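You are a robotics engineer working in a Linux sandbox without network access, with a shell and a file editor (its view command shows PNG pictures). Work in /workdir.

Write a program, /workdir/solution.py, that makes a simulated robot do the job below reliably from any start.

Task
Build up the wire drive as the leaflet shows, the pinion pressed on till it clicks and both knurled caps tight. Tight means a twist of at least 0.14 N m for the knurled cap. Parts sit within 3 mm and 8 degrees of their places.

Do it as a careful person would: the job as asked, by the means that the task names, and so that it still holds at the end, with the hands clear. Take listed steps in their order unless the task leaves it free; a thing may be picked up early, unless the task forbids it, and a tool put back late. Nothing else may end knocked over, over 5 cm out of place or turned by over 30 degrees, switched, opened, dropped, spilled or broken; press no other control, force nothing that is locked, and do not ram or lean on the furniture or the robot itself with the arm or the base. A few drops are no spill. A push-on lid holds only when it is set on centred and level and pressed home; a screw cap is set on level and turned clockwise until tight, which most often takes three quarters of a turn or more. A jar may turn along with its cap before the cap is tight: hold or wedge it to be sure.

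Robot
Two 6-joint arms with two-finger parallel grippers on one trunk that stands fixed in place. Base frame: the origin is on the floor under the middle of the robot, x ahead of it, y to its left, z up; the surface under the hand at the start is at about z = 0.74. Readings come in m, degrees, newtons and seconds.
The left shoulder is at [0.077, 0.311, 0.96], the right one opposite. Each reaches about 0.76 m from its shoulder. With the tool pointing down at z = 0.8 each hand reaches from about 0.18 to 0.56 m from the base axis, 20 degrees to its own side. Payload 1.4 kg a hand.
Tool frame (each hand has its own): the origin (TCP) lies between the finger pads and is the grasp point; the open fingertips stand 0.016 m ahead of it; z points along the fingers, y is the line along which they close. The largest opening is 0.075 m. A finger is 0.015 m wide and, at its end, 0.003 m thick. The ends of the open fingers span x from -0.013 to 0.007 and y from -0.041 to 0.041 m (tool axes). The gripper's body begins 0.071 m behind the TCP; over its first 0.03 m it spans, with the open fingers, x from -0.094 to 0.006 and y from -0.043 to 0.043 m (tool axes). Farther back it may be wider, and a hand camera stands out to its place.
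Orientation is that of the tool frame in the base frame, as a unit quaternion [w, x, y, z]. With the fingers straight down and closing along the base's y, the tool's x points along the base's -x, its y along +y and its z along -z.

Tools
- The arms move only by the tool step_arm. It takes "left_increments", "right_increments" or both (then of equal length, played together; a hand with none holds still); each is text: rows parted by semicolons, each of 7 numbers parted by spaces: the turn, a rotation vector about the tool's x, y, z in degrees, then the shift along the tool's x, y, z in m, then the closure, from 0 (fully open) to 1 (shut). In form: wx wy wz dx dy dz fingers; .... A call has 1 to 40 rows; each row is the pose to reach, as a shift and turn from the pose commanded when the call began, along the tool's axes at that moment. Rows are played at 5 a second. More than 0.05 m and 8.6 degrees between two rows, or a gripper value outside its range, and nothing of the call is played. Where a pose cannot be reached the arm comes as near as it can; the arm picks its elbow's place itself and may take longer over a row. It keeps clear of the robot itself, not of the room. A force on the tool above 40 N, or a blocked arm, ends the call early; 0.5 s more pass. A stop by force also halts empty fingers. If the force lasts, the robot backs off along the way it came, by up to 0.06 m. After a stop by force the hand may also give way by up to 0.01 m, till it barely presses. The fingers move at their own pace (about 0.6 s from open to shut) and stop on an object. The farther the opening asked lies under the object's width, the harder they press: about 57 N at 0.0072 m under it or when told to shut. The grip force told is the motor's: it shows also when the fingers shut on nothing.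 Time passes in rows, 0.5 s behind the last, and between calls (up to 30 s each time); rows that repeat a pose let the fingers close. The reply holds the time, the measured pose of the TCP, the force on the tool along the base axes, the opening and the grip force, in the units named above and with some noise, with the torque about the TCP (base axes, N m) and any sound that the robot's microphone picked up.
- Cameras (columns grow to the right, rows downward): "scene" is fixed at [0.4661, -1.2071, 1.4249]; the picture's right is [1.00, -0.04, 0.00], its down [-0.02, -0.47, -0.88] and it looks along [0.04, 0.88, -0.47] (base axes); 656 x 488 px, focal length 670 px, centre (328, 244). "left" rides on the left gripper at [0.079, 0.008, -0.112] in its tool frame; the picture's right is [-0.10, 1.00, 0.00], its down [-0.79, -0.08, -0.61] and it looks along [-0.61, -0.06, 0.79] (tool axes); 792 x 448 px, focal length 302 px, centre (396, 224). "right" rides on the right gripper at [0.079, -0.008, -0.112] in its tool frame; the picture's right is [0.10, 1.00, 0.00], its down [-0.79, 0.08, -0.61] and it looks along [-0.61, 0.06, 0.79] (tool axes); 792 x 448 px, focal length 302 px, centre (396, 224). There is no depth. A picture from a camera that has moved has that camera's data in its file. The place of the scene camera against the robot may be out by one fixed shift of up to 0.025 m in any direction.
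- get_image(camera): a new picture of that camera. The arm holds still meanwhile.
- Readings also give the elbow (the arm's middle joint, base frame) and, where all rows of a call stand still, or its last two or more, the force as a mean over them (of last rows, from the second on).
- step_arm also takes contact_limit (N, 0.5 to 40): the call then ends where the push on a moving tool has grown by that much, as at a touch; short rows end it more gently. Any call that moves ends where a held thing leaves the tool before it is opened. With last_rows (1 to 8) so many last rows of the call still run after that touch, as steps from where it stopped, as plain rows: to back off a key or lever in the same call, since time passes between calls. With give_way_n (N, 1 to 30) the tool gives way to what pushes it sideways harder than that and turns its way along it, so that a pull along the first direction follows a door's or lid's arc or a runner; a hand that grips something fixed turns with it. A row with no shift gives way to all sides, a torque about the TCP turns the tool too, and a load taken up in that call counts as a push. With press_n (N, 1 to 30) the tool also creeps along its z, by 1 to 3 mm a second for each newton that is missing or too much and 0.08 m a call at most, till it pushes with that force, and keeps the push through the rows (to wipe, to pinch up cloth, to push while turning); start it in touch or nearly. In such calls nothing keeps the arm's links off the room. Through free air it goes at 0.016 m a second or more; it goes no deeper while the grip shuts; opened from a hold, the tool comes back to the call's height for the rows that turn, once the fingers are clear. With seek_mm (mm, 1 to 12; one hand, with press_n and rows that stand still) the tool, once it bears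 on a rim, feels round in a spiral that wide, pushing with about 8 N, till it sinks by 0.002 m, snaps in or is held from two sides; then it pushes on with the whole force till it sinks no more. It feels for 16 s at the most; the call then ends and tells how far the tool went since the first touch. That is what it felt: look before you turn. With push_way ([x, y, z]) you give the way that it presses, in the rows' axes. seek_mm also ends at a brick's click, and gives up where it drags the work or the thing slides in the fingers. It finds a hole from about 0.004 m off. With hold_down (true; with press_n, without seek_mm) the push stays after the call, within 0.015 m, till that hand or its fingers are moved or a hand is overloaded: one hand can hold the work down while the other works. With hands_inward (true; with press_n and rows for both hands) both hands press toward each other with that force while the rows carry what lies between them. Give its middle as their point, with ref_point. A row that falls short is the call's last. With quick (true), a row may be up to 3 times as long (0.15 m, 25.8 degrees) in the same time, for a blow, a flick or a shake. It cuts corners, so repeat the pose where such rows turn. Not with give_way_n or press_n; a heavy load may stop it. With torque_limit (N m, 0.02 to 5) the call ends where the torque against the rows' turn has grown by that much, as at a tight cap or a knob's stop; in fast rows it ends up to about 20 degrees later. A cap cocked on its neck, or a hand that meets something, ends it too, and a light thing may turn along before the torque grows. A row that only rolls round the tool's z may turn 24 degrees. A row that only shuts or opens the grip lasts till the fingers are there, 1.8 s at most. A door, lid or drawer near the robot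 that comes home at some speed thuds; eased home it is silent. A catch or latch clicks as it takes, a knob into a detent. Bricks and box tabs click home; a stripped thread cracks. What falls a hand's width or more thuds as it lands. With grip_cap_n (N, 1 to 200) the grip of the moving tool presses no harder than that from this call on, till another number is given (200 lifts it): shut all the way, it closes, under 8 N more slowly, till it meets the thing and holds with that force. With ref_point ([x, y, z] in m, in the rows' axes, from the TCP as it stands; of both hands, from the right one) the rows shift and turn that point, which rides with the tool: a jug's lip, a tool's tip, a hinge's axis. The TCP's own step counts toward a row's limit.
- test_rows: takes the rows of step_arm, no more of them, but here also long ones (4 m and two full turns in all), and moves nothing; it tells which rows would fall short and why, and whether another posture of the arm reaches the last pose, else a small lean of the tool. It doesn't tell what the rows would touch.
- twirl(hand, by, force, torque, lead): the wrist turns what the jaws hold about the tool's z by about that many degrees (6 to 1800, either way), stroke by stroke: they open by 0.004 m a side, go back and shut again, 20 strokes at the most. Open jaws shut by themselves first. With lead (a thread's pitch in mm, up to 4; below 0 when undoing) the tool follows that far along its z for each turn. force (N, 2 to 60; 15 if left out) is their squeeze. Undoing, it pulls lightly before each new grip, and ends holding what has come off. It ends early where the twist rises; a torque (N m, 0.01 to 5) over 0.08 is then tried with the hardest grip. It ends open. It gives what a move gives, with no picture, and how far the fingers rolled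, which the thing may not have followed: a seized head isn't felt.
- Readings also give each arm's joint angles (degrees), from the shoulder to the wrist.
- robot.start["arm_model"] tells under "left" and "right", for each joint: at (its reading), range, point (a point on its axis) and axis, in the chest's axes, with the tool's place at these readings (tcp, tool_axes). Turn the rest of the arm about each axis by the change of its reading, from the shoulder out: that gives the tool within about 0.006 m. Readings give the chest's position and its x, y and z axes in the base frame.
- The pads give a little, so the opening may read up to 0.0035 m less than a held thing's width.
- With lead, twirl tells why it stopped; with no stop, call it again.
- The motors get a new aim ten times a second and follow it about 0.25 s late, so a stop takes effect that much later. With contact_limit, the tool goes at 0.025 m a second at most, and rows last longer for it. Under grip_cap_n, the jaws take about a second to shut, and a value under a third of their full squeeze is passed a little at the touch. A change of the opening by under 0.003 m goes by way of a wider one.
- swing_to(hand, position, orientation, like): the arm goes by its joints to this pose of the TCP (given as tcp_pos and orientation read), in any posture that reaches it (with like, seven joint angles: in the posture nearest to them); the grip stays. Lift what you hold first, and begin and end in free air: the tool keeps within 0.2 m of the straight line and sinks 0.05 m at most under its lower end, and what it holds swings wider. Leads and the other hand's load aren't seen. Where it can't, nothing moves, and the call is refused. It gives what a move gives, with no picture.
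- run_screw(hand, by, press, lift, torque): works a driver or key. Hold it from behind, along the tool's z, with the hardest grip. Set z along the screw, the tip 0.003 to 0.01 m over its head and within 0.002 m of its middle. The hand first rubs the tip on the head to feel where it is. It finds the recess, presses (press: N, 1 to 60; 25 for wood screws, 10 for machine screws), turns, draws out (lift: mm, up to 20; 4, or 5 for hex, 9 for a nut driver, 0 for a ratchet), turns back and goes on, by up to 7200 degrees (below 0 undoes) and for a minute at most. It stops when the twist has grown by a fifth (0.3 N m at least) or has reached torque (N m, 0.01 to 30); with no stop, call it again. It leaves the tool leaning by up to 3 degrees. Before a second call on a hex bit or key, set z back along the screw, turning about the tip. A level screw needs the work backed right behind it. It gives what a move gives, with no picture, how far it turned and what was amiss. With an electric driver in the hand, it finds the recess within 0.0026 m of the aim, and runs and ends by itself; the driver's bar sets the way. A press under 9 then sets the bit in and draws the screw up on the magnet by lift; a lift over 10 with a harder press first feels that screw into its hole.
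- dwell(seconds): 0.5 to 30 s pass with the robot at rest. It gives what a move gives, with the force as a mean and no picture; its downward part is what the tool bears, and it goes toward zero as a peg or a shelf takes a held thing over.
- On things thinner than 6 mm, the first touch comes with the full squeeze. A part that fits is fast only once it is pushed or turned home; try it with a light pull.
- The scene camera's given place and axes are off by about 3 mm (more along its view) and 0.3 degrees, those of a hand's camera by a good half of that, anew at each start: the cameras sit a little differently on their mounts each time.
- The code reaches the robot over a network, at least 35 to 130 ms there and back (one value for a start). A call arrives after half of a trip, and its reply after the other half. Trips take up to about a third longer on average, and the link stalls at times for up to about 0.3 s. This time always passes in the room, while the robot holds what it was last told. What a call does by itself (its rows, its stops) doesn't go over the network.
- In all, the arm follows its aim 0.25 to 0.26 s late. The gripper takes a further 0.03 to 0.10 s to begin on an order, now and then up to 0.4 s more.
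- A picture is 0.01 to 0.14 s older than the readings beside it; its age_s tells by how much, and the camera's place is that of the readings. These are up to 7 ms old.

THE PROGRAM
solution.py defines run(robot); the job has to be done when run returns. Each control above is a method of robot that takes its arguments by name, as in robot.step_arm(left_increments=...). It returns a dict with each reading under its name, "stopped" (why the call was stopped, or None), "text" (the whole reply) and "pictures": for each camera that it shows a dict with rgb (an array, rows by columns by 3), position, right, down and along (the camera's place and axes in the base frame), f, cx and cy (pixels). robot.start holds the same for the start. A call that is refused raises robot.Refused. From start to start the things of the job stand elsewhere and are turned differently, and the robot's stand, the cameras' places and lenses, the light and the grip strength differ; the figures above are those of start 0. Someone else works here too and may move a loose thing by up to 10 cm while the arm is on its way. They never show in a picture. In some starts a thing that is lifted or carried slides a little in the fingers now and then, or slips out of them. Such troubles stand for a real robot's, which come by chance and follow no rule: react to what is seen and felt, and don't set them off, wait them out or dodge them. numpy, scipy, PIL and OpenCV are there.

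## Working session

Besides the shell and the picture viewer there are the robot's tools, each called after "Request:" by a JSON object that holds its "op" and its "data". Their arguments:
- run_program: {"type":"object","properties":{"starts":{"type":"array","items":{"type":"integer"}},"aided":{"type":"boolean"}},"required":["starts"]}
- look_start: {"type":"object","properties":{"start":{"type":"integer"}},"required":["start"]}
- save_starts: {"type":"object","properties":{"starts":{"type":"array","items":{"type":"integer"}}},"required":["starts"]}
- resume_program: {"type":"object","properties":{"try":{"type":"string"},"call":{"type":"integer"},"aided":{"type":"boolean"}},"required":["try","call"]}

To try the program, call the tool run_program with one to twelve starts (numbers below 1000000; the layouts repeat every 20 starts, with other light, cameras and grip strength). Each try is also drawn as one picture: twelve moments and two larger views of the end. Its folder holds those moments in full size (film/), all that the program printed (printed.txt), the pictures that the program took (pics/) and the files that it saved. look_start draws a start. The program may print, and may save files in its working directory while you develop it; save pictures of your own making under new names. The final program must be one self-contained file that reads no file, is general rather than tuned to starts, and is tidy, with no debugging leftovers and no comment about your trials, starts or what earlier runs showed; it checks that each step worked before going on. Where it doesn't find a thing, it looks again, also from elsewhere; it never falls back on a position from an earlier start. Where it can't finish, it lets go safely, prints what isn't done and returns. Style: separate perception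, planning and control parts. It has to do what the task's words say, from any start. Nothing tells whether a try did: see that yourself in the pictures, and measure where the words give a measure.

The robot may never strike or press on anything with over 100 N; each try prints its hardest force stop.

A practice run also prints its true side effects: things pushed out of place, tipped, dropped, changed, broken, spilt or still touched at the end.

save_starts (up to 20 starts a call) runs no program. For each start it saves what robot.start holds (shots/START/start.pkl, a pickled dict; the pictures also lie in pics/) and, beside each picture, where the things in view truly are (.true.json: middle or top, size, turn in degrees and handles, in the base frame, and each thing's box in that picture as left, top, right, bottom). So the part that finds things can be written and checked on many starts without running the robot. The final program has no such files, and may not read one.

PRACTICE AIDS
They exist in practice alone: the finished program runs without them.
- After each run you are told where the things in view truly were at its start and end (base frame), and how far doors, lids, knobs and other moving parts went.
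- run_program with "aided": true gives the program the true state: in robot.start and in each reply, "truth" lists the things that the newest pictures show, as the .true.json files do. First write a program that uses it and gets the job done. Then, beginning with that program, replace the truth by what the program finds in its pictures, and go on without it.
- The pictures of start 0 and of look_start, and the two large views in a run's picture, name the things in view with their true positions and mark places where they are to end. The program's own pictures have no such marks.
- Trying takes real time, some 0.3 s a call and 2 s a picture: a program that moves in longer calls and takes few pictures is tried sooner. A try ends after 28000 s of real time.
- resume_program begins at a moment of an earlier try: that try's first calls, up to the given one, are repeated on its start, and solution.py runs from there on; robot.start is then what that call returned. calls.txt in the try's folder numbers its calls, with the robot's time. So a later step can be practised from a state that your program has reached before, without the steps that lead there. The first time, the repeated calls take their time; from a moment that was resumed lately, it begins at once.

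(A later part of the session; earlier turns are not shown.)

Request:
{"op": "run_program", "data": {"starts": [204,205,206,207,208,209,210,211,212,213,214,215]}}

```text
start 204: the program ran to its end; ended at 1029 s after 529 calls; force stops 0; side effects: none; picture: runs/053_start204/film.png
truly, at the start (base frame, m): brass wire guide middle [0.49, -0.235, 0.766], turned -90.0 degrees; blue wire guide middle [0.49, -0.295, 0.766], turned -90.0 degrees; drive gear middle [0.494, 0.217, 0.751], turned -115.0 degrees; feed roll middle [0.563, 0.148, 0.746], turned -97.0 degrees; tensioner middle [0.458, -0.414, 0.751], turned -177.0 degrees; drive gear middle [0.439, 0.284, 0.751], turned -82.0 degrees; feed roll middle [0.666, 0.159, 0.746], turned -78.0 degrees; outlet pressure arm middle [0.576, -0.292, 0.756], turned -74.0 degrees; tensioner middle [0.612, -0.421, 0.751], turned -179.0 degrees; motor pinion middle [0.417, 0.144, 0.75], turned -121.0 degrees; knurled cap middle [0.5, 0.28, 0.748], turned -105.0 degrees; knurled cap middle [0.572, 0.287, 0.748], turned -112.0 degrees
truly, at the end (base frame, m): brass wire guide middle [0.539, -0.05, 0.817], turned -90.0 degrees; blue wire guide middle [0.539, 0.042, 0.817], turned -91.0 degrees; drive gear middle [0.52, -0.018, 0.819], turned -146.0 degrees; feed roll middle [0.52, -0.018, 0.823], turned -137.0 degrees; inlet pressure arm middle [0.559, -0.008, 0.824], turned -89.0 degrees; tensioner middle [0.555, -0.118, 0.834], turned 90.0 degrees; drive gear middle [0.52, -0.082, 0.819], turned -122.0 degrees; feed roll middle [0.52, -0.083, 0.823], turned -98.0 degrees; outlet pressure arm middle [0.56, -0.092, 0.824], turned -89.0 degrees; tensioner middle [0.555, 0.018, 0.834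], turned -90.0 degrees; motor pinion middle [0.506, -0.05, 0.819], turned -142.0 degrees; knurled cap middle [0.52, -0.082, 0.839], turned -143.0 degrees; knurled cap middle [0.52, -0.018, 0.839], turned -152.0 degrees
Trouble: the part is no longer where it was
Trouble: the part is no longer where it was
Trouble: the part is no longer where it was
Trouble: the part is no longer where it was
Trouble: the part is no longer where it was

start 205: the program ran to its end; ended at 946 s after 546 calls; force stops 0; side effects: none; picture: runs/053_start205/film.png
truly, at the start (base frame, m): brass wire guide middle [0.49, -0.235, 0.766], turned -90.0 degrees; blue wire guide middle [0.49, -0.295, 0.766], turned -90.0 degrees; drive gear middle [0.38, 0.168, 0.751], turned -104.0 degrees; feed roll middle [0.457, 0.003, 0.746], turned -59.0 degrees; inlet pressure arm middle [0.571, -0.249, 0.756], turned -83.0 degrees; tensioner middle [0.439, -0.38, 0.751], turned 175.0 degrees; drive gear middle [0.507, 0.289, 0.751], turned -106.0 degrees; feed roll middle [0.642, 0.228, 0.746], turned -54.0 degrees; outlet pressure arm middle [0.602, -0.399, 0.756], turned -86.0 degrees; tensioner middle [0.512, -0.408, 0.751], turned 161.0 degrees; motor pinion middle [0.611, 0.026, 0.75], turned -116.0 degrees; knurled cap middle [0.535, 0.201, 0.748], turned -65.0 degrees; knurled cap middle [0.707, 0.298, 0.748], turned -121.0 degrees
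truly, at the end (base frame, m): brass wire guide middle [0.539, -0.05, 0.817], turned -90.0 degrees; blue wire guide middle [0.539, 0.042, 0.817], turned -90.0 degrees; drive gear middle [0.52, -0.018, 0.819], turned -114.0 degrees; feed roll middle [0.52, -0.082, 0.823], turned -99.0 degrees; inlet pressure arm middle [0.56, -0.009, 0.824], turned -90.0 degrees; tensioner middle [0.555, 0.017, 0.834], turned -91.0 degrees; drive gear middle [0.52, -0.082, 0.819], turned -146.0 degrees; feed roll middle [0.52, -0.018, 0.823], turned -114.0 degrees; outlet pressure arm middle [0.56, -0.092, 0.824], turned -90.0 degrees; tensioner middle [0.554, -0.118, 0.834], turned -90.0 degrees; motor pinion middle [0.506, -0.05, 0.819], turned -126.0 degrees; knurled cap middle [0.52, -0.018, 0.839], turned -86.0 degrees; knurled cap middle [0.52, -0.082, 0.839], turned -162.0 degrees
Trouble: the part is no longer where it was
Trouble: the part does not go onto its seat
Trouble: the part slipped out of the fingers

start 206: the program ran to its end; ended at 820 s after 438 calls; force stops 0; side effects: none; picture: runs/053_start206/film.png
truly, at the start (base frame, m): brass wire guide middle [0.49, -0.235, 0.766], turned -90.0 degrees; blue wire guide middle [0.49, -0.295, 0.766], turned -90.0 degrees; drive gear middle [0.415, 0.218, 0.751], turned -70.0 degrees; feed roll middle [0.436, 0.075, 0.746], turned -88.0 degrees; inlet pressure arm middle [0.701, -0.213, 0.756], turned -90.0 degrees; tensioner middle [0.466, -0.391, 0.751], turned -171.0 degrees; drive gear middle [0.448, 0.291, 0.751], turned -74.0 degrees; feed roll middle [0.651, 0.186, 0.746], turned -76.0 degrees; outlet pressure arm middle [0.579, -0.265, 0.756], turned -65.0 degrees; tensioner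 middle [0.573, -0.41, 0.751], turned 165.0 degrees; motor pinion middle [0.468, 0.142, 0.75], turned -129.0 degrees; knurled cap middle [0.582, 0.213, 0.748], turned -128.0 degrees; knurled cap middle [0.568, 0.312, 0.748], turned -103.0 degrees
truly, at the end (base frame, m): brass wire guide middle [0.539, -0.05, 0.817], turned -90.0 degrees; blue wire guide middle [0.539, 0.042, 0.817], turned -89.0 degrees; drive gear middle [0.52, -0.018, 0.819], turned -90.0 degrees; feed roll middle [0.52, -0.018, 0.823], turned -98.0 degrees; inlet pressure arm middle [0.559, -0.008, 0.824], turned -89.0 degrees; tensioner middle [0.555, 0.018, 0.834], turned -90.0 degrees; drive gear middle [0.52, -0.082, 0.819], turned -96.0 degrees; feed roll middle [0.52, -0.083, 0.823], turned -105.0 degrees; outlet pressure arm middle [0.56, -0.092, 0.824], turned -89.0 degrees; tensioner middle [0.555, -0.119, 0.834], turned -91.0 degrees; motor pinion middle [0.506, -0.05, 0.819], turned -149.0 degrees; knurled cap middle [0.52, -0.018, 0.839], turned -148.0 degrees; knurled cap middle [0.52, -0.082, 0.839], turned -144.0 degrees
Trouble: the part is no longer where it was

start 207: the program ran to its end; ended at 871 s after 456 calls; force stops 0; side effects: none; picture: runs/053_start207/film.png
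truly, at the start (base frame, m): brass wire guide middle [0.49, -0.235, 0.766], turned -90.0 degrees; blue wire guide middle [0.49, -0.295, 0.766], turned -90.0 degrees; drive gear middle [0.361, 0.182, 0.751], turned -54.0 degrees; feed roll middle [0.555, 0.138, 0.746], turned -96.0 degrees; inlet pressure arm middle [0.599, -0.241, 0.756], turned -96.0 degrees; tensioner middle [0.377, -0.359, 0.751], turned -161.0 degrees; drive gear middle [0.444, 0.253, 0.751], turned -64.0 degrees; feed roll middle [0.582, 0.217, 0.746], turned -78.0 degrees; outlet pressure arm middle [0.711, -0.331, 0.756], turned -88.0 degrees; tensioner middle [0.507, -0.406, 0.751], turned 149.0 degrees; motor pinion middle [0.405, 0.116, 0.75], turned -98.0 degrees; knurled cap middle [0.685, 0.265, 0.748], turned -92.0 degrees; knurled cap middle [0.659, 0.337, 0.748], turned -121.0 degrees
truly, at the end (base frame, m): brass wire guide middle [0.539, -0.05, 0.817], turned -90.0 degrees; blue wire guide middle [0.539, 0.042, 0.817], turned -89.0 degrees; drive gear middle [0.52, -0.082, 0.819], turned -82.0 degrees; feed roll middle [0.519, -0.018, 0.823], turned -137.0 degrees; inlet pressure arm middle [0.559, -0.009, 0.824], turned -88.0 degrees; tensioner middle [0.555, 0.017, 0.834], turned -91.0 degrees; drive gear middle [0.52, -0.018, 0.819], turned -95.0 degrees; feed roll middle [0.52, -0.082, 0.823], turned -108.0 degrees; outlet pressure arm middle [0.56, -0.092, 0.824], turned -89.0 degrees; tensioner middle [0.555, -0.118, 0.834], turned -91.0 degrees; motor pinion middle [0.506, -0.05, 0.819], turned -106.0 degrees; knurled cap middle [0.52, -0.082, 0.839], turned -122.0 degrees; knurled cap middle [0.52, -0.018, 0.839], turned -161.0 degrees
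Trouble: the fingers missed the part

start 208: the program ran to its end; ended at 816 s after 434 calls; force stops 0; side effects: none; picture: runs/053_start208/film.png
truly, at the start (base frame, m): brass wire guide middle [0.49, -0.235, 0.766], turned -90.0 degrees; blue wire guide middle [0.49, -0.295, 0.766], turned -90.0 degrees; drive gear middle [0.564, 0.17, 0.751], turned -108.0 degrees; feed roll middle [0.433, 0.012, 0.746], turned -84.0 degrees; inlet pressure arm middle [0.702, -0.264, 0.756], turned -117.0 degrees; tensioner middle [0.353, -0.272, 0.751], turned -146.0 degrees; drive gear middle [0.45, 0.286, 0.751], turned -68.0 degrees; feed roll middle [0.631, 0.254, 0.746], turned -80.0 degrees; outlet pressure arm middle [0.603, -0.289, 0.756], turned -128.0 degrees; tensioner middle [0.463, -0.397, 0.751], turned 176.0 degrees; motor pinion middle [0.438, 0.107, 0.75], turned -126.0 degrees; knurled cap middle [0.576, 0.274, 0.748], turned -79.0 degrees; knurled cap middle [0.461, 0.356, 0.748], turned -98.0 degrees
truly, at the end (base frame, m): brass wire guide middle [0.539, -0.05, 0.817], turned -90.0 degrees; blue wire guide middle [0.539, 0.042, 0.817], turned -91.0 degrees; drive gear middle [0.52, -0.082, 0.819], turned -151.0 degrees; feed roll middle [0.519, -0.018, 0.823], turned -63.0 degrees; inlet pressure arm middle [0.56, -0.008, 0.824], turned -91.0 degrees; tensioner middle [0.555, 0.018, 0.834], turned -90.0 degrees; drive gear middle [0.52, -0.018, 0.819], turned -97.0 degrees; feed roll middle [0.52, -0.083, 0.823], turned -125.0 degrees; outlet pressure arm middle [0.56, -0.092, 0.824], turned -90.0 degrees; tensioner middle [0.555, -0.118, 0.834], turned -89.0 degrees; motor pinion middle [0.506, -0.05, 0.819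], turned -145.0 degrees; knurled cap middle [0.52, -0.082, 0.839], turned -119.0 degrees; knurled cap middle [0.52, -0.018, 0.839], turned -138.0 degrees

start 209: the program ran to its end; ended at 802 s after 442 calls; force stops 0; side effects: none; picture: runs/053_start209/film.png
truly, at the start (base frame, m): brass wire guide middle [0.49, -0.235, 0.766], turned -90.0 degrees; blue wire guide middle [0.49, -0.295, 0.766], turned -90.0 degrees; drive gear middle [0.412, 0.132, 0.751], turned -96.0 degrees; feed roll middle [0.554, 0.117, 0.746], turned -80.0 degrees; inlet pressure arm middle [0.62, -0.231, 0.756], turned -78.0 degrees; tensioner middle [0.399, -0.31, 0.751], turned 155.0 degrees; drive gear middle [0.395, 0.239, 0.751], turned -124.0 degrees; feed roll middle [0.585, 0.185, 0.746], turned -93.0 degrees; outlet pressure arm middle [0.621, -0.387, 0.756], turned -81.0 degrees; tensioner middle [0.496, -0.405, 0.751], turned -163.0 degrees; motor pinion middle [0.491, 0.146, 0.75], turned -53.0 degrees; knurled cap middle [0.643, 0.313, 0.748], turned -56.0 degrees; knurled cap middle [0.537, 0.354, 0.748], turned -75.0 degrees
truly, at the end (base frame, m): brass wire guide middle [0.539, -0.05, 0.817], turned -90.0 degrees; blue wire guide middle [0.539, 0.042, 0.817], turned -89.0 degrees; drive gear middle [0.52, -0.018, 0.819], turned -117.0 degrees; feed roll middle [0.519, -0.018, 0.823], turned -120.0 degrees; inlet pressure arm middle [0.559, -0.008, 0.824], turned -89.0 degrees; tensioner middle [0.555, -0.118, 0.834], turned -90.0 degrees; drive gear middle [0.52, -0.082, 0.819], turned -154.0 degrees; feed roll middle [0.52, -0.083, 0.823], turned -122.0 degrees; outlet pressure arm middle [0.56, -0.092, 0.824], turned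 -89.0 degrees; tensioner middle [0.555, 0.018, 0.834], turned -90.0 degrees; motor pinion middle [0.506, -0.05, 0.819], turned -73.0 degrees; knurled cap middle [0.52, -0.082, 0.839], turned -95.0 degrees; knurled cap middle [0.52, -0.018, 0.839], turned -115.0 degrees

start 210: the program ran to its end; ended at 909 s after 528 calls; force stops 0; side effects: none; picture: runs/053_start210/film.png
truly, at the start (base frame, m): brass wire guide middle [0.49, -0.235, 0.766], turned -90.0 degrees; blue wire guide middle [0.49, -0.295, 0.766], turned -90.0 degrees; drive gear middle [0.434, 0.092, 0.751], turned -93.0 degrees; feed roll middle [0.618, 0.082, 0.746], turned -66.0 degrees; inlet pressure arm middle [0.695, -0.234, 0.756], turned -116.0 degrees; tensioner middle [0.412, -0.398, 0.751], turned 151.0 degrees; drive gear middle [0.434, 0.323, 0.751], turned -76.0 degrees; feed roll middle [0.64, 0.202, 0.746], turned -93.0 degrees; outlet pressure arm middle [0.669, -0.4, 0.756], turned -76.0 degrees; tensioner middle [0.503, -0.388, 0.751], turned -171.0 degrees; motor pinion middle [0.574, 0.18, 0.75], turned -102.0 degrees; knurled cap middle [0.507, 0.278, 0.748], turned -117.0 degrees; knurled cap middle [0.495, 0.374, 0.748], turned -73.0 degrees
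truly, at the end (base frame, m): brass wire guide middle [0.539, -0.05, 0.817], turned -89.0 degrees; blue wire guide middle [0.539, 0.042, 0.817], turned -90.0 degrees; drive gear middle [0.52, -0.018, 0.819], turned -104.0 degrees; feed roll middle [0.519, -0.082, 0.823], turned -66.0 degrees; inlet pressure arm middle [0.559, -0.008, 0.824], turned -89.0 degrees; tensioner middle [0.555, -0.119, 0.834], turned -91.0 degrees; drive gear middle [0.52, -0.082, 0.819], turned -127.0 degrees; feed roll middle [0.519, -0.018, 0.823], turned -131.0 degrees; outlet pressure arm middle [0.559, -0.092, 0.824], turned -91.0 degrees; tensioner middle [0.555, 0.018, 0.834], turned -90.0 degrees; motor pinion middle [0.506, -0.05, 0.819], turned -132.0 degrees; knurled cap middle [0.52, -0.082, 0.839], turned -157.0 degrees; knurled cap middle [0.52, -0.018, 0.839], turned -123.0 degrees
Trouble: the grip does not suit the part as it lies
Trouble: the part does not go onto its seat

start 211: the program ran to its end; ended at 785 s after 430 calls; force stops 0; side effects: none; picture: runs/053_start211/film.png
truly, at the start (base frame, m): brass wire guide middle [0.49, -0.235, 0.766], turned -90.0 degrees; blue wire guide middle [0.49, -0.295, 0.766], turned -90.0 degrees; drive gear middle [0.372, 0.14, 0.751], turned -100.0 degrees; feed roll middle [0.556, 0.127, 0.746], turned -92.0 degrees; inlet pressure arm middle [0.592, -0.271, 0.756], turned -102.0 degrees; tensioner middle [0.416, -0.373, 0.751], turned 172.0 degrees; drive gear middle [0.555, 0.218, 0.751], turned -88.0 degrees; feed roll middle [0.657, 0.233, 0.746], turned -62.0 degrees; outlet pressure arm middle [0.637, -0.399, 0.756], turned -116.0 degrees; tensioner middle [0.566, -0.453, 0.751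], turned -176.0 degrees; motor pinion middle [0.477, 0.116, 0.75], turned -107.0 degrees; knurled cap middle [0.512, 0.283, 0.748], turned -61.0 degrees; knurled cap middle [0.511, 0.387, 0.748], turned -119.0 degrees
truly, at the end (base frame, m): brass wire guide middle [0.539, -0.05, 0.817], turned -90.0 degrees; blue wire guide middle [0.539, 0.042, 0.817], turned -90.0 degrees; drive gear middle [0.52, -0.018, 0.819], turned -130.0 degrees; feed roll middle [0.519, -0.018, 0.823], turned -132.0 degrees; inlet pressure arm middle [0.559, -0.009, 0.824], turned -88.0 degrees; tensioner middle [0.555, -0.118, 0.834], turned -90.0 degrees; drive gear middle [0.52, -0.082, 0.819], turned -126.0 degrees; feed roll middle [0.519, -0.082, 0.823], turned -92.0 degrees; outlet pressure arm middle [0.56, -0.092, 0.824], turned -90.0 degrees; tensioner middle [0.555, 0.018, 0.834], turned -90.0 degrees; motor pinion middle [0.506, -0.05, 0.819], turned -127.0 degrees; knurled cap middle [0.52, -0.082, 0.839], turned -100.0 degrees; knurled cap middle [0.52, -0.018, 0.839], turned -169.0 degrees
Trouble: the part is no longer where it was

start 212: the program ran to its end; ended at 832 s after 440 calls; force stops 0; side effects: none; picture: runs/053_start212/film.png
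truly, at the start (base frame, m): brass wire guide middle [0.49, -0.235, 0.766], turned -90.0 degrees; blue wire guide middle [0.49, -0.295, 0.766], turned -90.0 degrees; drive gear middle [0.406, 0.09, 0.751], turned -118.0 degrees; feed roll middle [0.566, 0.128, 0.746], turned -75.0 degrees; inlet pressure arm middle [0.636, -0.182, 0.756], turned -81.0 degrees; tensioner middle [0.359, -0.388, 0.751], turned -155.0 degrees; drive gear middle [0.472, 0.245, 0.751], turned -110.0 degrees; feed roll middle [0.653, 0.22, 0.746], turned -110.0 degrees; outlet pressure arm middle [0.632, -0.38, 0.756], turned -55.0 degrees; tensioner middle [0.437, -0.322, 0.751], turned 175.0 degrees; motor pinion middle [0.476, 0.138, 0.75], turned -63.0 degrees; knurled cap middle [0.572, 0.231, 0.748], turned -87.0 degrees; knurled cap middle [0.698, 0.313, 0.748], turned -127.0 degrees
truly, at the end (base frame, m): brass wire guide middle [0.539, -0.05, 0.817], turned -90.0 degrees; blue wire guide middle [0.539, 0.042, 0.817], turned -90.0 degrees; drive gear middle [0.52, -0.018, 0.819], turned -138.0 degrees; feed roll middle [0.519, -0.018, 0.823], turned -116.0 degrees; inlet pressure arm middle [0.559, -0.008, 0.824], turned -89.0 degrees; tensioner middle [0.555, 0.018, 0.834], turned -90.0 degrees; drive gear middle [0.52, -0.082, 0.819], turned -141.0 degrees; feed roll middle [0.52, -0.083, 0.823], turned -142.0 degrees; outlet pressure arm middle [0.56, -0.092, 0.824], turned -91.0 degrees; tensioner middle [0.554, -0.118, 0.834], turned -90.0 degrees; motor pinion middle [0.506, -0.05, 0.819], turned -82.0 degrees; knurled cap middle [0.52, -0.018, 0.839], turned -108.0 degrees; knurled cap middle [0.52, -0.082, 0.839], turned -179.0 degrees

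start 213: the program ran to its end; ended at 813 s after 447 calls; force stops 0; side effects: none; picture: runs/053_start213/film.png
truly, at the start (base frame, m): brass wire guide middle [0.49, -0.235, 0.766], turned -90.0 degrees; blue wire guide middle [0.49, -0.295, 0.766], turned -90.0 degrees; drive gear middle [0.415, 0.197, 0.751], turned -76.0 degrees; feed roll middle [0.624, 0.129, 0.746], turned -97.0 degrees; inlet pressure arm middle [0.595, -0.269, 0.756], turned -72.0 degrees; tensioner middle [0.364, -0.292, 0.751], turned 168.0 degrees; drive gear middle [0.391, 0.265, 0.751], turned -102.0 degrees; feed roll middle [0.625, 0.191, 0.746], turned -85.0 degrees; outlet pressure arm middle [0.736, -0.371, 0.756], turned -120.0 degrees; tensioner middle [0.513, -0.445, 0.751], turned -147.0 degrees; motor pinion middle [0.442, 0.081, 0.75], turned -114.0 degrees; knurled cap middle [0.495, 0.207, 0.748], turned -55.0 degrees; knurled cap middle [0.577, 0.31, 0.748], turned -87.0 degrees
truly, at the end (base frame, m): brass wire guide middle [0.539, -0.05, 0.817], turned -90.0 degrees; blue wire guide middle [0.539, 0.042, 0.817], turned -90.0 degrees; drive gear middle [0.52, -0.018, 0.819], turned -98.0 degrees; feed roll middle [0.519, -0.082, 0.823], turned -120.0 degrees; inlet pressure arm middle [0.559, -0.009, 0.824], turned -90.0 degrees; tensioner middle [0.555, -0.117, 0.834], turned -89.0 degrees; drive gear middle [0.52, -0.082, 0.819], turned -133.0 degrees; feed roll middle [0.52, -0.018, 0.823], turned -135.0 degrees; outlet pressure arm middle [0.56, -0.092, 0.824], turned -90.0 degrees; tensioner middle [0.555, 0.017, 0.834], turned -91.0 degrees; motor pinion middle [0.506, -0.05, 0.819], turned -135.0 degrees; knurled cap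 middle [0.52, -0.082, 0.839], turned -85.0 degrees; knurled cap middle [0.52, -0.018, 0.839], turned -142.0 degrees

start 214: the program ran to its end; ended at 876 s after 476 calls; force stops 0; side effects: none; picture: runs/053_start214/film.png
truly, at the start (base frame, m): brass wire guide middle [0.49, -0.235, 0.766], turned -90.0 degrees; blue wire guide middle [0.49, -0.295, 0.766], turned -90.0 degrees; drive gear middle [0.401, 0.165, 0.751], turned -63.0 degrees; feed roll middle [0.44, 0.071, 0.746], turned -111.0 degrees; inlet pressure arm middle [0.568, -0.249, 0.756], turned -82.0 degrees; tensioner middle [0.397, -0.306, 0.751], turned 168.0 degrees; drive gear middle [0.509, 0.267, 0.751], turned -71.0 degrees; feed roll middle [0.557, 0.166, 0.746], turned -123.0 degrees; outlet pressure arm middle [0.603, -0.381, 0.756], turned -83.0 degrees; tensioner middle [0.515, -0.437, 0.751], turned 165.0 degrees; motor pinion middle [0.497, 0.147, 0.75], turned -77.0 degrees; knurled cap middle [0.69, 0.261, 0.748], turned -89.0 degrees; knurled cap middle [0.47, 0.366, 0.748], turned -71.0 degrees
truly, at the end (base frame, m): brass wire guide middle [0.539, -0.05, 0.817], turned -90.0 degrees; blue wire guide middle [0.539, 0.042, 0.817], turned -89.0 degrees; drive gear middle [0.52, -0.082, 0.819], turned -92.0 degrees; feed roll middle [0.519, -0.019, 0.823], turned -71.0 degrees; inlet pressure arm middle [0.558, -0.009, 0.824], turned -87.0 degrees; tensioner middle [0.555, -0.118, 0.834], turned -89.0 degrees; drive gear middle [0.52, -0.018, 0.819], turned -101.0 degrees; feed roll middle [0.52, -0.083, 0.823], turned -140.0 degrees; outlet pressure arm middle [0.56, -0.092, 0.824], turned -90.0 degrees; tensioner middle [0.555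, 0.018, 0.834], turned -90.0 degrees; motor pinion middle [0.506, -0.05, 0.819], turned -97.0 degrees; knurled cap middle [0.52, -0.082, 0.839], turned -134.0 degrees; knurled cap middle [0.52, -0.018, 0.839], turned -119.0 degrees
Trouble: the part slipped out of the fingers

start 215: the program ran to its end; ended at 772 s after 371 calls; force stops 0; side effects: none; picture: runs/053_start215/film.png
truly, at the start (base frame, m): brass wire guide middle [0.49, -0.235, 0.766], turned -90.0 degrees; blue wire guide middle [0.49, -0.295, 0.766], turned -90.0 degrees; drive gear middle [0.548, 0.178, 0.751], turned -80.0 degrees; feed roll middle [0.441, 0.089, 0.746], turned -109.0 degrees; inlet pressure arm middle [0.645, -0.157, 0.756], turned -95.0 degrees; tensioner middle [0.413, -0.371, 0.751], turned 151.0 degrees; drive gear middle [0.41, 0.238, 0.751], turned -64.0 degrees; feed roll middle [0.646, 0.226, 0.746], turned -122.0 degrees; outlet pressure arm middle [0.612, -0.273, 0.756], turned -104.0 degrees; tensioner middle [0.527, -0.417, 0.751], turned 175.0 degrees; motor pinion middle [0.455, 0.144, 0.75], turned -100.0 degrees; knurled cap middle [0.554, 0.246, 0.748], turned -82.0 degrees; knurled cap middle [0.501, 0.282, 0.748], turned -125.0 degrees
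truly, at the end (base frame, m): brass wire guide middle [0.495, -0.262, 0.768], turned -119.0 degrees; blue wire guide middle [0.539, 0.042, 0.817], turned -89.0 degrees; drive gear middle [0.52, -0.082, 0.819], turned -110.0 degrees; feed roll middle [0.519, -0.019, 0.823], turned -119.0 degrees; inlet pressure arm middle [0.645, -0.157, 0.756], turned -95.0 degrees; tensioner middle [0.413, -0.371, 0.751], turned 151.0 degrees; drive gear middle [0.52, -0.018, 0.819], turned -84.0 degrees; feed roll middle [0.52, -0.082, 0.823], turned -152.0 degrees; outlet pressure arm middle [0.612, -0.273, 0.756], turned -104.0 degrees; tensioner middle [0.527, -0.417, 0.751], turned 175.0 degrees; motor pinion middle [0.506, -0.05, 0.819], turned -120.0 degrees; knurled cap middle [0.554, 0.246, 0.748], turned -82.0 degrees; knurled cap middle [0.501, 0.282, 0.748], turned -125.0 degrees
Trouble: the part slipped out of the fingers
Trouble: the part was not found
Trouble: the part was not found
Trouble: the part was not found
Not done: to fit: brass wire guide, knurled cap, knurled cap, inlet pressure arm, outlet pressure arm, tensioner, tensioner (the part was not found)
```

View /workdir/runs/053_start215/film.png

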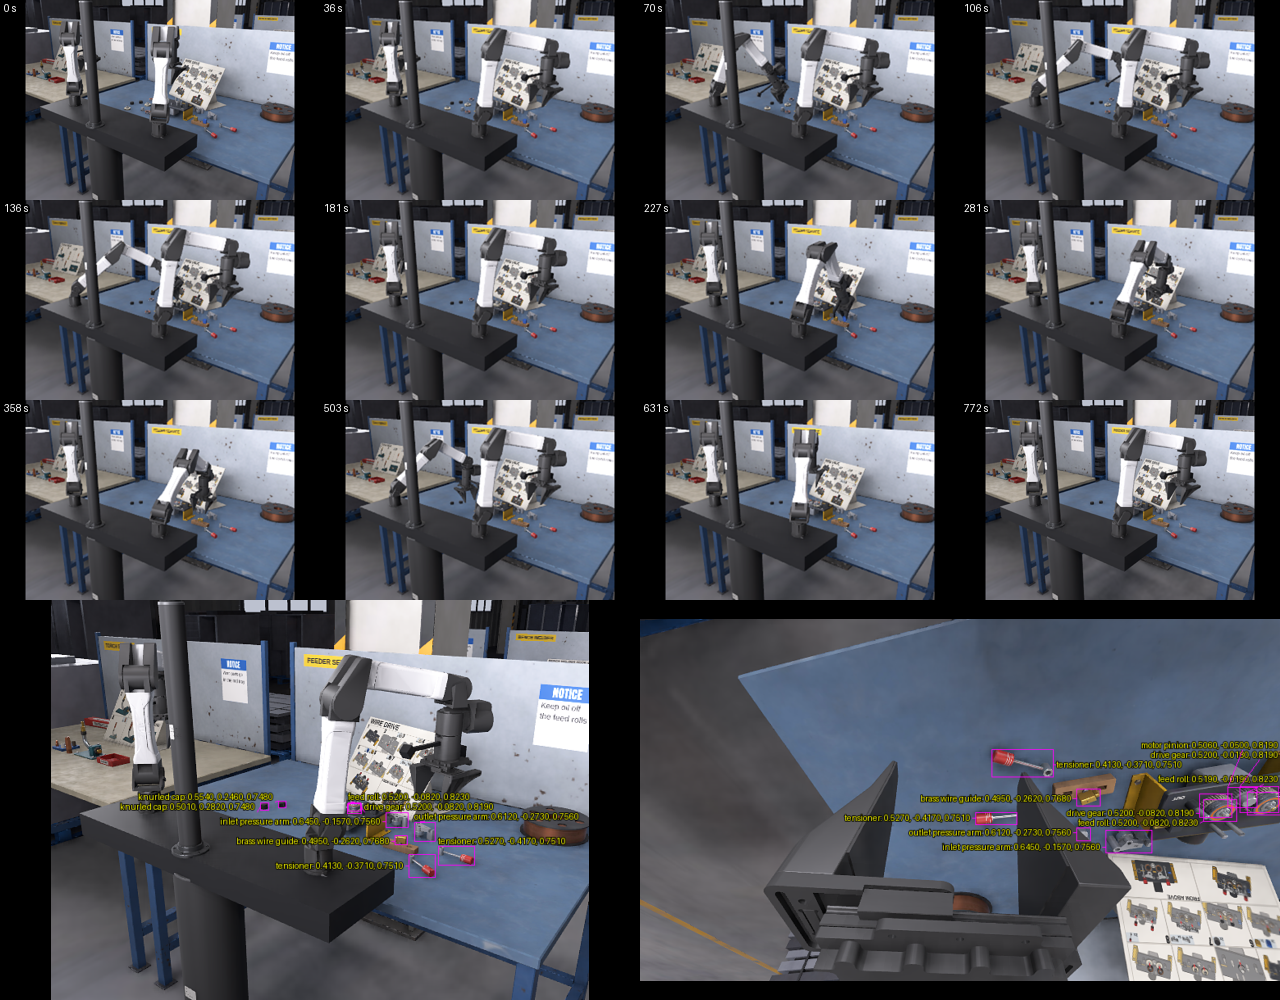

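```bash
cd /workdir; cat pv.py; ls runs/053_start215/pics | wc -l; ls runs/053_start215/pics | tail -5; ls runs/053_start215; grep -n "" runs/053_start215/calls.txt | cut -c1-160 | sed -n 140,200p
```

```text
"""pv.py run cols scale n n n : sheet of a try's own pictures, turned upright"""
import sys,glob,cv2,numpy as np
run,cols,sc=sys.argv[1],int(sys.argv[2]),float(sys.argv[3]);fs=sorted(glob.glob(f'/workdir/runs/{run}/pics/*.png'));ims=[]
sel=[]
for a in sys.argv[4:]:
    lo,hi=(a.split('-')*2)[:2];sel+=[f for f in fs if int(lo)<=int(f.split('/')[-1][:3])<=int(hi)]
for f in sel:
    im=cv2.resize(cv2.imread(f)[::-1,::-1],None,fx=sc,fy=sc,interpolation=cv2.INTER_AREA if sc<1 else cv2.INTER_CUBIC)
    cv2.putText(im,f.split('/')[-1][:5],(4,16),0,0.5,(0,255,255),1);ims.append(im)
while len(ims)%cols: ims.append(ims[0]*0)
cv2.imwrite('/workdir/v/a.png',np.vstack([np.hstack(ims[i:i+cols]) for i in range(0,len(ims),cols)]))
312
413_left.png
415_left.json
415_left.png
417_left.json
417_left.png
calls.txt
film
film.png
pics
printed.txt
solution.py
140:140 221.3 s step_arm
141:141 221.4 s get_image
142:142 223.8 s step_arm
143:143 224.7 s step_arm
144:144 224.8 s get_image
145:145 226.6 s step_arm
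146:146 230.9 s step_arm
147:147 230.9 s get_image
148:148 232.8 s step_arm
149:149 232.8 s get_image
150:150 234.1 s step_arm
151:151 234.8 s step_arm
152:152 235.6 s step_arm
153:153 237.1 s step_arm
154:154 237.2 s get_image
155:155 238.5 s step_arm
156:156 239.3 s step_arm
157:157 240.3 s step_arm
158:158 242.1 s step_arm
159:159 242.1 s get_image
160:160 246.2 s step_arm
161:161 246.2 s get_image
162:162 248.6 s step_arm
163:163 248.6 s get_image
164:164 250.8 s step_arm
165:165 251.8 s step_arm
166:166 251.9 s get_image
167:167 253.7 s step_arm
168:168 255.8 s step_arm
169:169 256.7 s step_arm
170:170 258.5 s step_arm
171:171 259.6 s swing_to
172:172 261.8 s step_arm
173:173 261.8 s get_image
174:174 266.6 s step_arm
175:175 266.7 s get_image
176:176 272.6 s step_arm
177:177 272.6 s get_image
178:178 281.4 s step_arm
179:179 281.4 s get_image
180:180 286.4 s step_arm
181:181 286.5 s get_image
182:182 291.6 s step_arm
183:183 291.6 s get_image
184:184 295.6 s step_arm
185:185 295.7 s get_image
186:186 301.7 s step_arm
187:187 301.8 s get_image
188:188 307.0 s step_arm
189:189 307.0 s get_image
190:190 311.4 s step_arm
191:191 311.4 s get_image
192:192 314.4 s step_arm
193:193 314.5 s get_image
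194:194 318.6 s step_arm
195:195 318.7 s get_image
196:196 322.7 s step_arm
197:197 322.7 s get_image
198:198 328.7 s step_arm
199:199 328.8 s get_image
200:200 331.6 s step_arm
```

```bash
cd /workdir && cat src/c_models.py
```

```text
# ----------------------------------------------------------------------------
# Models of the housing, the hand and the parts. The housing's origin lies on
# its plate between the two studs, x to the back and y to the inlet; a part's
# origin lies under its bore or body, with the axes that it has when fitted.
# ----------------------------------------------------------------------------

PLATE_HEIGHT = 68 * MM
HOLDER_HEIGHT = 17.5 * MM
BENCH = -PLATE_HEIGHT
FULL_OPENING = 75 * MM
HOVER = 13 * MM
THREAD_LENGTH, THREAD_PITCH = 5 * MM, 1.25 * MM


def housing_shape():
    front, back, half, thickness, corner = -37.6, 72.7, 107.7, 10.0, 7
    outline = [(x, side * y) for side in (1, -1) for x, y in
               ((front, half - 4), (front + 4, half), (back - 4, half), (back, half - 4))]
    shape = Shape().solid([(x, y, z) for x, y in outline for z in (0, -thickness)])
    for start, end, outward in (((front, corner - half), (front, half - corner), (-1, 0)),
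                                ((back, corner - half), (back, half - corner), (1, 0)),
                                ((front + corner, -half), (back - corner, -half), (0, -1)),
                                ((front + corner, half), (back - corner, half), (0, 1))):
        shape.line((*start, -0.3), (*end, -0.3), (*outward, 1), Shape.OUTLINE, 0.3)
        shape.line((*start, -thickness), (*end, -thickness), (*outward, -1), Shape.OUTLINE, 0.3)
    shape.slot((15.4, 22.2), (-7.2, 7.2), 0).slot((15.5, 22.1), (84.8, 99.2), 0)
    shape.pin(-14, 0, 3.9, 0, 14.9, 2.8, foot=Shape.NOOK)
    for side in (1, -1):
        shape.pin(0, side * 32, 4.9, 0, 23.9, 2.8, foot=Shape.NOOK).pin(0, side * 32, 4, 23.9, 29.7, 2.8, foot=None)
        shape.pin(-10, side * 68, 8, 0, 15, foot=Shape.NOOK, head=None)
        shape.pin(-10, side * 68, 4, 15, 35.6, 2.8, foot=Shape.NOOK)
        shape.pin(52, side * 13, 3.9, 0, 30.6, 2.8, foot=Shape.NOOK)
        shape.mass((front, back), (side * 102, side * 108), (-68, -thickness))
        shape.mass((front, back), (side * 108, side * 128), (-68, -60))
    shape.rod((18.8, -57, 16.7), (18.8, -123.7, 16.7), 2.5, 0.3).mass((8, 30), (-102, -82), (0, 26))
    return shape.mass((-38, 45), (-28, 28), (-62, -thickness)).mass((45, 125), (-27, 27), (-68, -12)).done(20)


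def finger_shape(side):
    """One finger, its inner face at y = 0. A section: z, back and front x, inner y, thickness there."""
    sections = ((15.5, -6.6, 5.3, 0, 3, 3), (-12.4, -29.6, 6.3, 0.6, 5, 7.1),
                (-36, -51, 7, 2.2, 8, 16.2), (-57, -75, 7, 2.2, 22, 27))
    rings = [np.array([(back, side * inner, z), (front, side * inner, z),
                       (back, side * thin, z), (front, side * thick, z)])
             for z, back, front, inner, thin, thick in sections]
    shape = Shape()
    for low, high in zip(rings, rings[1:]):
        shape.solid(np.vstack([low, high]))
        if high[0, 2] > -40:
            shape.line(low[3], high[3], (1, side, 0.3), Shape.OUTLINE)
        if high[0, 2] > -20:
            shape.line(low[0], high[0], (-1, -side, 0.5), Shape.OUTLINE)
            shape.line(low[0], low[1], (0, -side, 1), Shape.OUTLINE).line(low[1], low[3], (1, 0, 1), Shape.OUTLINE)
    return shape.mass((-94, 7), (0, side * 27), (-57, -68)).done(3.5)


HOUSING = housing_shape()
FINGERS = {side: finger_shape(side) for side in (1, -1)}
PALM = Shape().mass((-94, 7), (-55, 55), (-100, -61)).done(7)
CAMERA = [(x, y, z) for x, z in ((96, -98), (61, -124), (76, -144), (111, -117)) for y in (-26, 26)]
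WRIST = Shape().pin(-44, 0, 36, -205, -100, head=None, foot=None, sides=False).solid(CAMERA).mass(
    (-10, 80), (-18, 18), (-140, -118)).done(8)
HOLDER = Shape().mass((-17, 17), (-31, 31), (-17.5, 0)).done(20)


def ground_at(point):
    """The height of the plate or the bench, whichever lies under a point."""
    return BENCH * (HOUSING.gap(np.array([[point[0], point[1], -1 * MM]])) > 0)


def fingers_at(tool, opening):
    return [(shape, tool @ pose((0, side * opening / 2, 0))) for side, shape in FINGERS.items()]


def hand_cloud(opening):
    fingers = [apply(frame, shape.cloud) for shape, frame in fingers_at(np.eye(4), opening)]
    return np.vstack(fingers + [PALM.cloud, WRIST.cloud])


def finger_pair(opening):
    """The outlines of both fingers as one shape, in the tool's frame."""
    shape = Shape().mass((-94, 7), (-55, 55), (-100, -57))
    for side, finger in FINGERS.items():
        shape.rows += [rows + np.r_[0, side * opening / 2, np.zeros(10), 1, 0] for rows in finger.rows]
    return shape.done(50)


def pressure_arm_shape(side):
    def joined(middle):
        return abs(middle[1] - side * 26) < 0.5 or abs(middle[1]) < 6 or middle[0] < -16

    def on_seam(middle):
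        return abs(middle[2] - 21) < 0.1

    x, y = -17.6, side * 19.4
    shape = Shape().pin(0, 0, 8.2, 0, 33, 0.3).mark(4.5, top=33, bottom=0)
    shape.pin(x, y, 6.7, 0, 9.2, head=None).pin(x, y, 15, 9.2, 20.7, 0.3)
    shape.pin(x, y, 7.4, 20.7, 33, foot=Shape.NOOK, head=None).ring((x, y, 33), 3.7, Shape.PAINT)
    shape.prism([(a, side * b) for a, b in ((6.3, 5), (1.6, 26), (-19.3, 26), (-18.7, 12.6), (-6.5, 5.2))],
                22.2, 33, creases=True, bare=joined)
    shape.prism([(a, side * b) for a, b in ((1.6, 26), (-19.3, 26), (-12, 49.8), (-0.4, 49.8))],
                22.2, 33, creases=True, bare=lambda middle: abs(middle[1] - side * 26) < 0.5)
    shape.box((-12, -0.4), sorted((side * 45.7, side * 66.5)), (0, 21), creases=True, bare=on_seam)
    prong = ((66.5, 21), (66.5, 33), (61, 33), (59.1, 30.2), (59.1, 21))
    return shape.block([(a, side * b, z) for a in (-12, -0.4) for b, z in prong], creases=True, bare=on_seam).done()


def guide_shape(half):
    body = Shape().box((-6, 6), (-half, half), (0, 24.6), 1.0)
    for side in (1, -1):
        body.line((side * 5.2, 1 - half, 23.8), (side * 5.2, half - 1, 23.8), (side, 0, 1), Shape.NOOK, softness=3)
        body.line((-5, side * (half - 0.8), 23.8), (5, side * (half - 0.8), 23.8), (0, side, 1), Shape.NOOK, softness=3)
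        body.ring((0, side * (half + 0.1), 14.5), 1.1, (0.4, 1.1), axis=np.array([0, side, 0]))
    return body.box((-3, 3), (-6.8, 6.8), (-6.9, 0), bare=lambda middle: middle[2] > -1).done()


def toothed_shape(radius, height):
    disc = Shape().pin(0, 0, radius, 0, height, head=None, foot=None)
    disc.ring((0, 0, height), radius - 0.1, Shape.OUTLINE, 1)
    return disc.ring((0, 0, 0), radius - 0.1, Shape.OUTLINE, 1, upward=-1)


class Hold:
    """A way to grip a part (mm): the point between the pads, the hand's yaws in the part's frame,
    the width gripped, how much wider the jaws may open, and how the hand may roll about the part's x."""

    def __init__(self, middle, yaws, width, play=16, cost=0.0, rolls=(0,)):
        self.middle, self.yaws, self.cost, self.rolls = np.array(middle) * MM, yaws, cost, rolls
        self.width, self.play = width * MM, play * MM


class Kind:
    """A kind of part. `spots` tells what shows at some points on and around it, `spare_holds` how
    else to grip it once it has fallen, `entry` how far over its seat it meets its pin or slot, `rest`
    how high it stands in its holder, and `swing` which way it turns on its pin to clear the feed roll."""

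    def __init__(self, name, shape, spots, holds, spare_holds, entry, is_round=False, is_reversible=False,
                 rest=0.0, swing=0):
        self.name, self.shape, self.holds, self.spare_holds = name, shape, holds, spare_holds
        self.spots = {stuff: np.array(points) * MM for stuff, points in spots.items()}
        self.is_round, self.is_reversible = is_round, is_reversible
        self.entry, self.rest, self.swing = entry * MM, rest, swing
        self.height = shape.corners[:, 2].max()
        self.yaws = [0] if is_round else range(-90, 90, 6) if rest else range(0, 360, 6)
        self.spins = range(0, 360, 10 if is_round else 180 if rest else 360)

    def spun(self, frame):
        """The poses in which the part looks as it does in this one."""
        return np.array([frame @ level_pose((0, 0, 0), spin) for spin in self.spins])

    def spun_like(self, frame, other):
        """Of the poses in which the part looks as it does in this one, the nearest to the other."""
        wanted = yaw_of(inverse(frame) @ other)
        spin = wanted if self.is_round else min(self.spins, key=lambda spin: abs(wrap(spin - wanted)))
        return frame @ level_pose((0, 0, 0), spin)

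    def swung(self, seat, angle=3):
        """The pose on its pin, turned away from the feed roll."""
        return seat @ level_pose((0, 0, 0), angle * self.swing)

    def gape(self, frame):
        """By how much the part on its pin is turned away from the feed roll."""
        return self.swing * yaw_of(frame)

    def rolled(self, frame, angle):
        """The pose turned about the x axis through the part's middle."""
        return turned_about(frame, apply(frame, self.shape.middle), turn(frame[:3, 0] * np.radians(angle)))

    def right_way_up(self, frame):
        return self.rolled(frame, 180) if self.is_reversible and frame[2, 2] < 0 else frame

    def resting_on(self, frame, height):
        return raised(frame, height - apply(frame, self.shape.corners)[:, 2].min())

    def is_laid_out(self, frame):
        """Whether the part stands upright on the bench or in its holder."""
        return lean_of(frame) < 0.1 and abs(frame[2, 3] - BENCH - self.rest) < 0.5 * MM

    def would_topple(self, frame):
        """Whether the part would tip over from this pose if it had nothing to lean on."""
        arms = (self.shape.cloud.mean(0) - self.shape.corners) @ frame[:3, :3].T
        heights = [[np.max(arms @ turn(np.radians(angle) * axis)[2]) for angle in (0, 12, 24)]
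                   for axis in Shape.spokes(UP, 12)]
        return np.any(np.all(np.diff(heights) < -0.5 * MM, axis=1))

    def settled(self, frame):
        """A measured pose, made exact if the part seems to rest on a flat face or to touch a level.
        A guide is flat all round, and so small that its lean is measured poorly."""
        axes, slack = (frame[:3, :3].T, 9) if self.rest else (frame[None, :3, 2], 5)
        top = max([*axes, *-axes], key=lambda axis: axis[2])
        if top[2] > np.cos(np.radians(slack)):
            frame = turned_about(frame, apply(frame, self.shape.middle), turn(np.cross(top, UP)))
        if lean_of(frame) < 0.1 and abs(frame[2, 3] - BENCH - self.rest) < 3 * MM:
            return level_pose((*frame[:2, 3], BENCH + self.rest), yaw_of(frame))
        touching = (self.resting_on(frame, height) for height in (BENCH, 0.0))
        return next((other for other in touching if -2.5 * MM < (other - frame)[2, 3] < 5 * MM), frame)


def circle(radius, z, count=8):
    return [(x, y, z) for x, y, _ in Shape.spokes(UP, count) * radius]


def pressure_arm(name, side):
    steel = [(0, 7, 33), (-6, 12, 33), (-4, 20, 33), (-12, 26, 33), (-4, 30, 33), (-10, 35, 33), (-6, 46, 33),
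             (-6, 63, 33), (-27, 19, 21), (-24, 27, 21), (-24, 11, 21), (0, -6, 33)]
    around = [(15, 0), (0, -15), (-16, -8), (-40, 19), (-34, 36), (-20, 50), (-6, 74), (8, 56), (9, 35), (12, 18)]
    spots = {"steel": [(x, side * y, z) for x, y, z in steel], "bench": [(x, side * y, 0) for x, y in around]}
    holds = [Hold((-3.5, side * 21.6, 29.5), [0, 180], 59.7, 3.5, 6),
             Hold((-11, side * 19.4, 29.5), [side * -78, side * 102], 27.5),
             Hold((-8.5, side * 9.4, 29.5), [side * 45, side * -135], 41.8, 12, 5)]
    any_yaw = range(0, 360, 15)
    spare_holds = [Hold((-17.6, side * 19.4, 15), any_yaw, 30, 8), Hold((-12.6, side * 13.9, 15), holds[2].yaws, 49.4),
                   Hold((0, 0, 8), any_yaw, 16.4, 8, 8), Hold((0, 0, 26), any_yaw, 16.4, 8, 8),
                   Hold((-6.2, side * 56.1, 10), [0, 180], 20.8, 8, 10),
                   Hold((-6.2, side * 56.1, 14), [90, -90], 11.6, 8, 10)]
    return Kind(name, pressure_arm_shape(side), spots, holds, spare_holds, 31, swing=-side)


def guide(name, half, stuff):
    spots = {stuff: [(x, y, z) for x in (-3, 3) for y in (-7, 0, 7) for z in (8, 22)],
             "wood": [(x, y, 0) for x, y in ((-11, -11), (-11, 11), (11, -11), (11, 11), (0, -17), (0, 17))]}
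    holds = [Hold((0, 0, 18), [0], 2 * half), Hold((2.5, 0, 20.5), [0], 2 * half, cost=2),
             Hold((0, 0, 18), [90], 12, cost=6)]
    spare_holds = [Hold((x, 0, z), [0], 2 * half, cost=18 - z) for x in (-3.5, 3.5) for z in (8, 18)]
    spare_holds += [Hold((0, y, z), [90], 12, cost=18 - z) for y in (-4, 4) for z in (8, 18)]
    spare_holds += [Hold((0, y, 8.85), [0], 31.5, cost=12, rolls=(90, -90)) for y in (0, 4)]
    return Kind(name, guide_shape(half), spots, holds, spare_holds, 7, rest=HOLDER_HEIGHT)


PINION = Kind("pinion", toothed_shape(14.65, 8.5).pin(0, 0, 9, 8.5, 19.7, foot=None, head=None)
              .mark(8, top=20.85).mark(4.1, bottom=0).done(),
              {"steel": circle(4, 21, 4) + circle(11, 8.5), "bench": circle(21, 0)},
              [Hold((0, 0, 17.5), [0], 18)], [Hold((0, 0, z), [0], 27.5, 14) for z in (2, 4.5)], 14, True)
GEAR = Kind("drive gear", toothed_shape(21.93, 8.9).pin(0, 0, 9.15, 8.9, 22, 1.2, foot=Shape.NOOK)
            .mark(5.05, top=22, bottom=0).done(), {"cream": circle(16, 9, 12), "bench": circle(28, 0)},
            [Hold((0, 0, 17.5), [0], 18)], [Hold((0, 0, 4.5), [0], 41.5, 14)], 29.5, True)
ROLL = Kind("feed roll", Shape().pin(0, 0, 18.55, -0.3, 12, 1.5).mark(12.8, top=12, bottom=-0.3)
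            .mark(15.9, top=12, bottom=-0.3).mark(9.3, top=11.4, bottom=0.3).done(),
            {"orange": circle(14.5, 12, 12), "bench": circle(25, 0)},
            [Hold((0, 0, 8.5), [0], 37, 14)], [], 13, True, is_reversible=True)
CAP = Kind("knurled cap", Shape().pin(0, 0, 13, -0.1, 15.7, 0.2, head=Shape.CREASE, foot=Shape.CREASE)
           .mark(4.1, bottom=0).done(),
           {"black": circle(9, 15, 6) + circle(9, 4, 6), "bench": circle(19, 0)},
           [Hold((0, 0, 11), [0], 26)], [Hold((0, 0, z), [0], 26) for z in (4.5, 7.8)], 7, True)
BLUE_GUIDE, BRASS_GUIDE = guide("blue wire guide", 9.9, "blue"), guide("brass wire guide", 10.9, "brass")
INLET_ARM, OUTLET_ARM = pressure_arm("inlet pressure arm", 1), pressure_arm("outlet pressure arm", -1)
TENSIONER = Kind("tensioner", Shape().pin(0, 0, 8, 0, 21.3, 0.3, head=Shape.CREASE, foot=Shape.CREASE)
                 .mark(4.2, top=21.3, bottom=0).rod((8, 0, 10.7), (64.2, 0, 10.7), 2.9, foot=None, head=None)
                 .rod((64.2, 0, 10.7), (96.4, 0, 10.7), 10.75, 2.5).done(),
                 {"red": [(x, y, 13) for x in (84, 92) for y in (-5, 5)],
                  "shiny": [(x, 0, 11) for x in (-4, 4, 16, 28, 40, 52)],
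                  "bench": [(x, y, 0) for x, y in ((-15, 0), (20, -11), (20, 11), (45, -11), (45, 11), (105, 0))]},
                 [Hold((34, 0, 11), [0, 180], 6), Hold((0, 0, 14), range(-60, 61, 10), 16, cost=8)],
                 [Hold((x, 0, 10.7), [0, 180], 6, 12, rolls=range(-60, 61, 10)) for x in (34, 50)],
                 21, is_reversible=True)

# The leaflet's steps: a kind of part, and where its origin sits on the housing (mm).
STEPS = [(PINION, (-14, 0, 0)), (GEAR, (0, 32, 0)), (GEAR, (0, -32, 0)), (ROLL, (0, 32, 9)), (ROLL, (0, -32, 9)),
         (BLUE_GUIDE, (18.8, 92, 0)), (BRASS_GUIDE, (18.8, 0, 0)), (CAP, (0, 32, 22.6)), (CAP, (0, -32, 22.6)),
         (INLET_ARM, (52, 13, 0)), (OUTLET_ARM, (52, -13, 0)), (TENSIONER, (-10, 68, 15)), (TENSIONER, (-10, -68, 15))]
```

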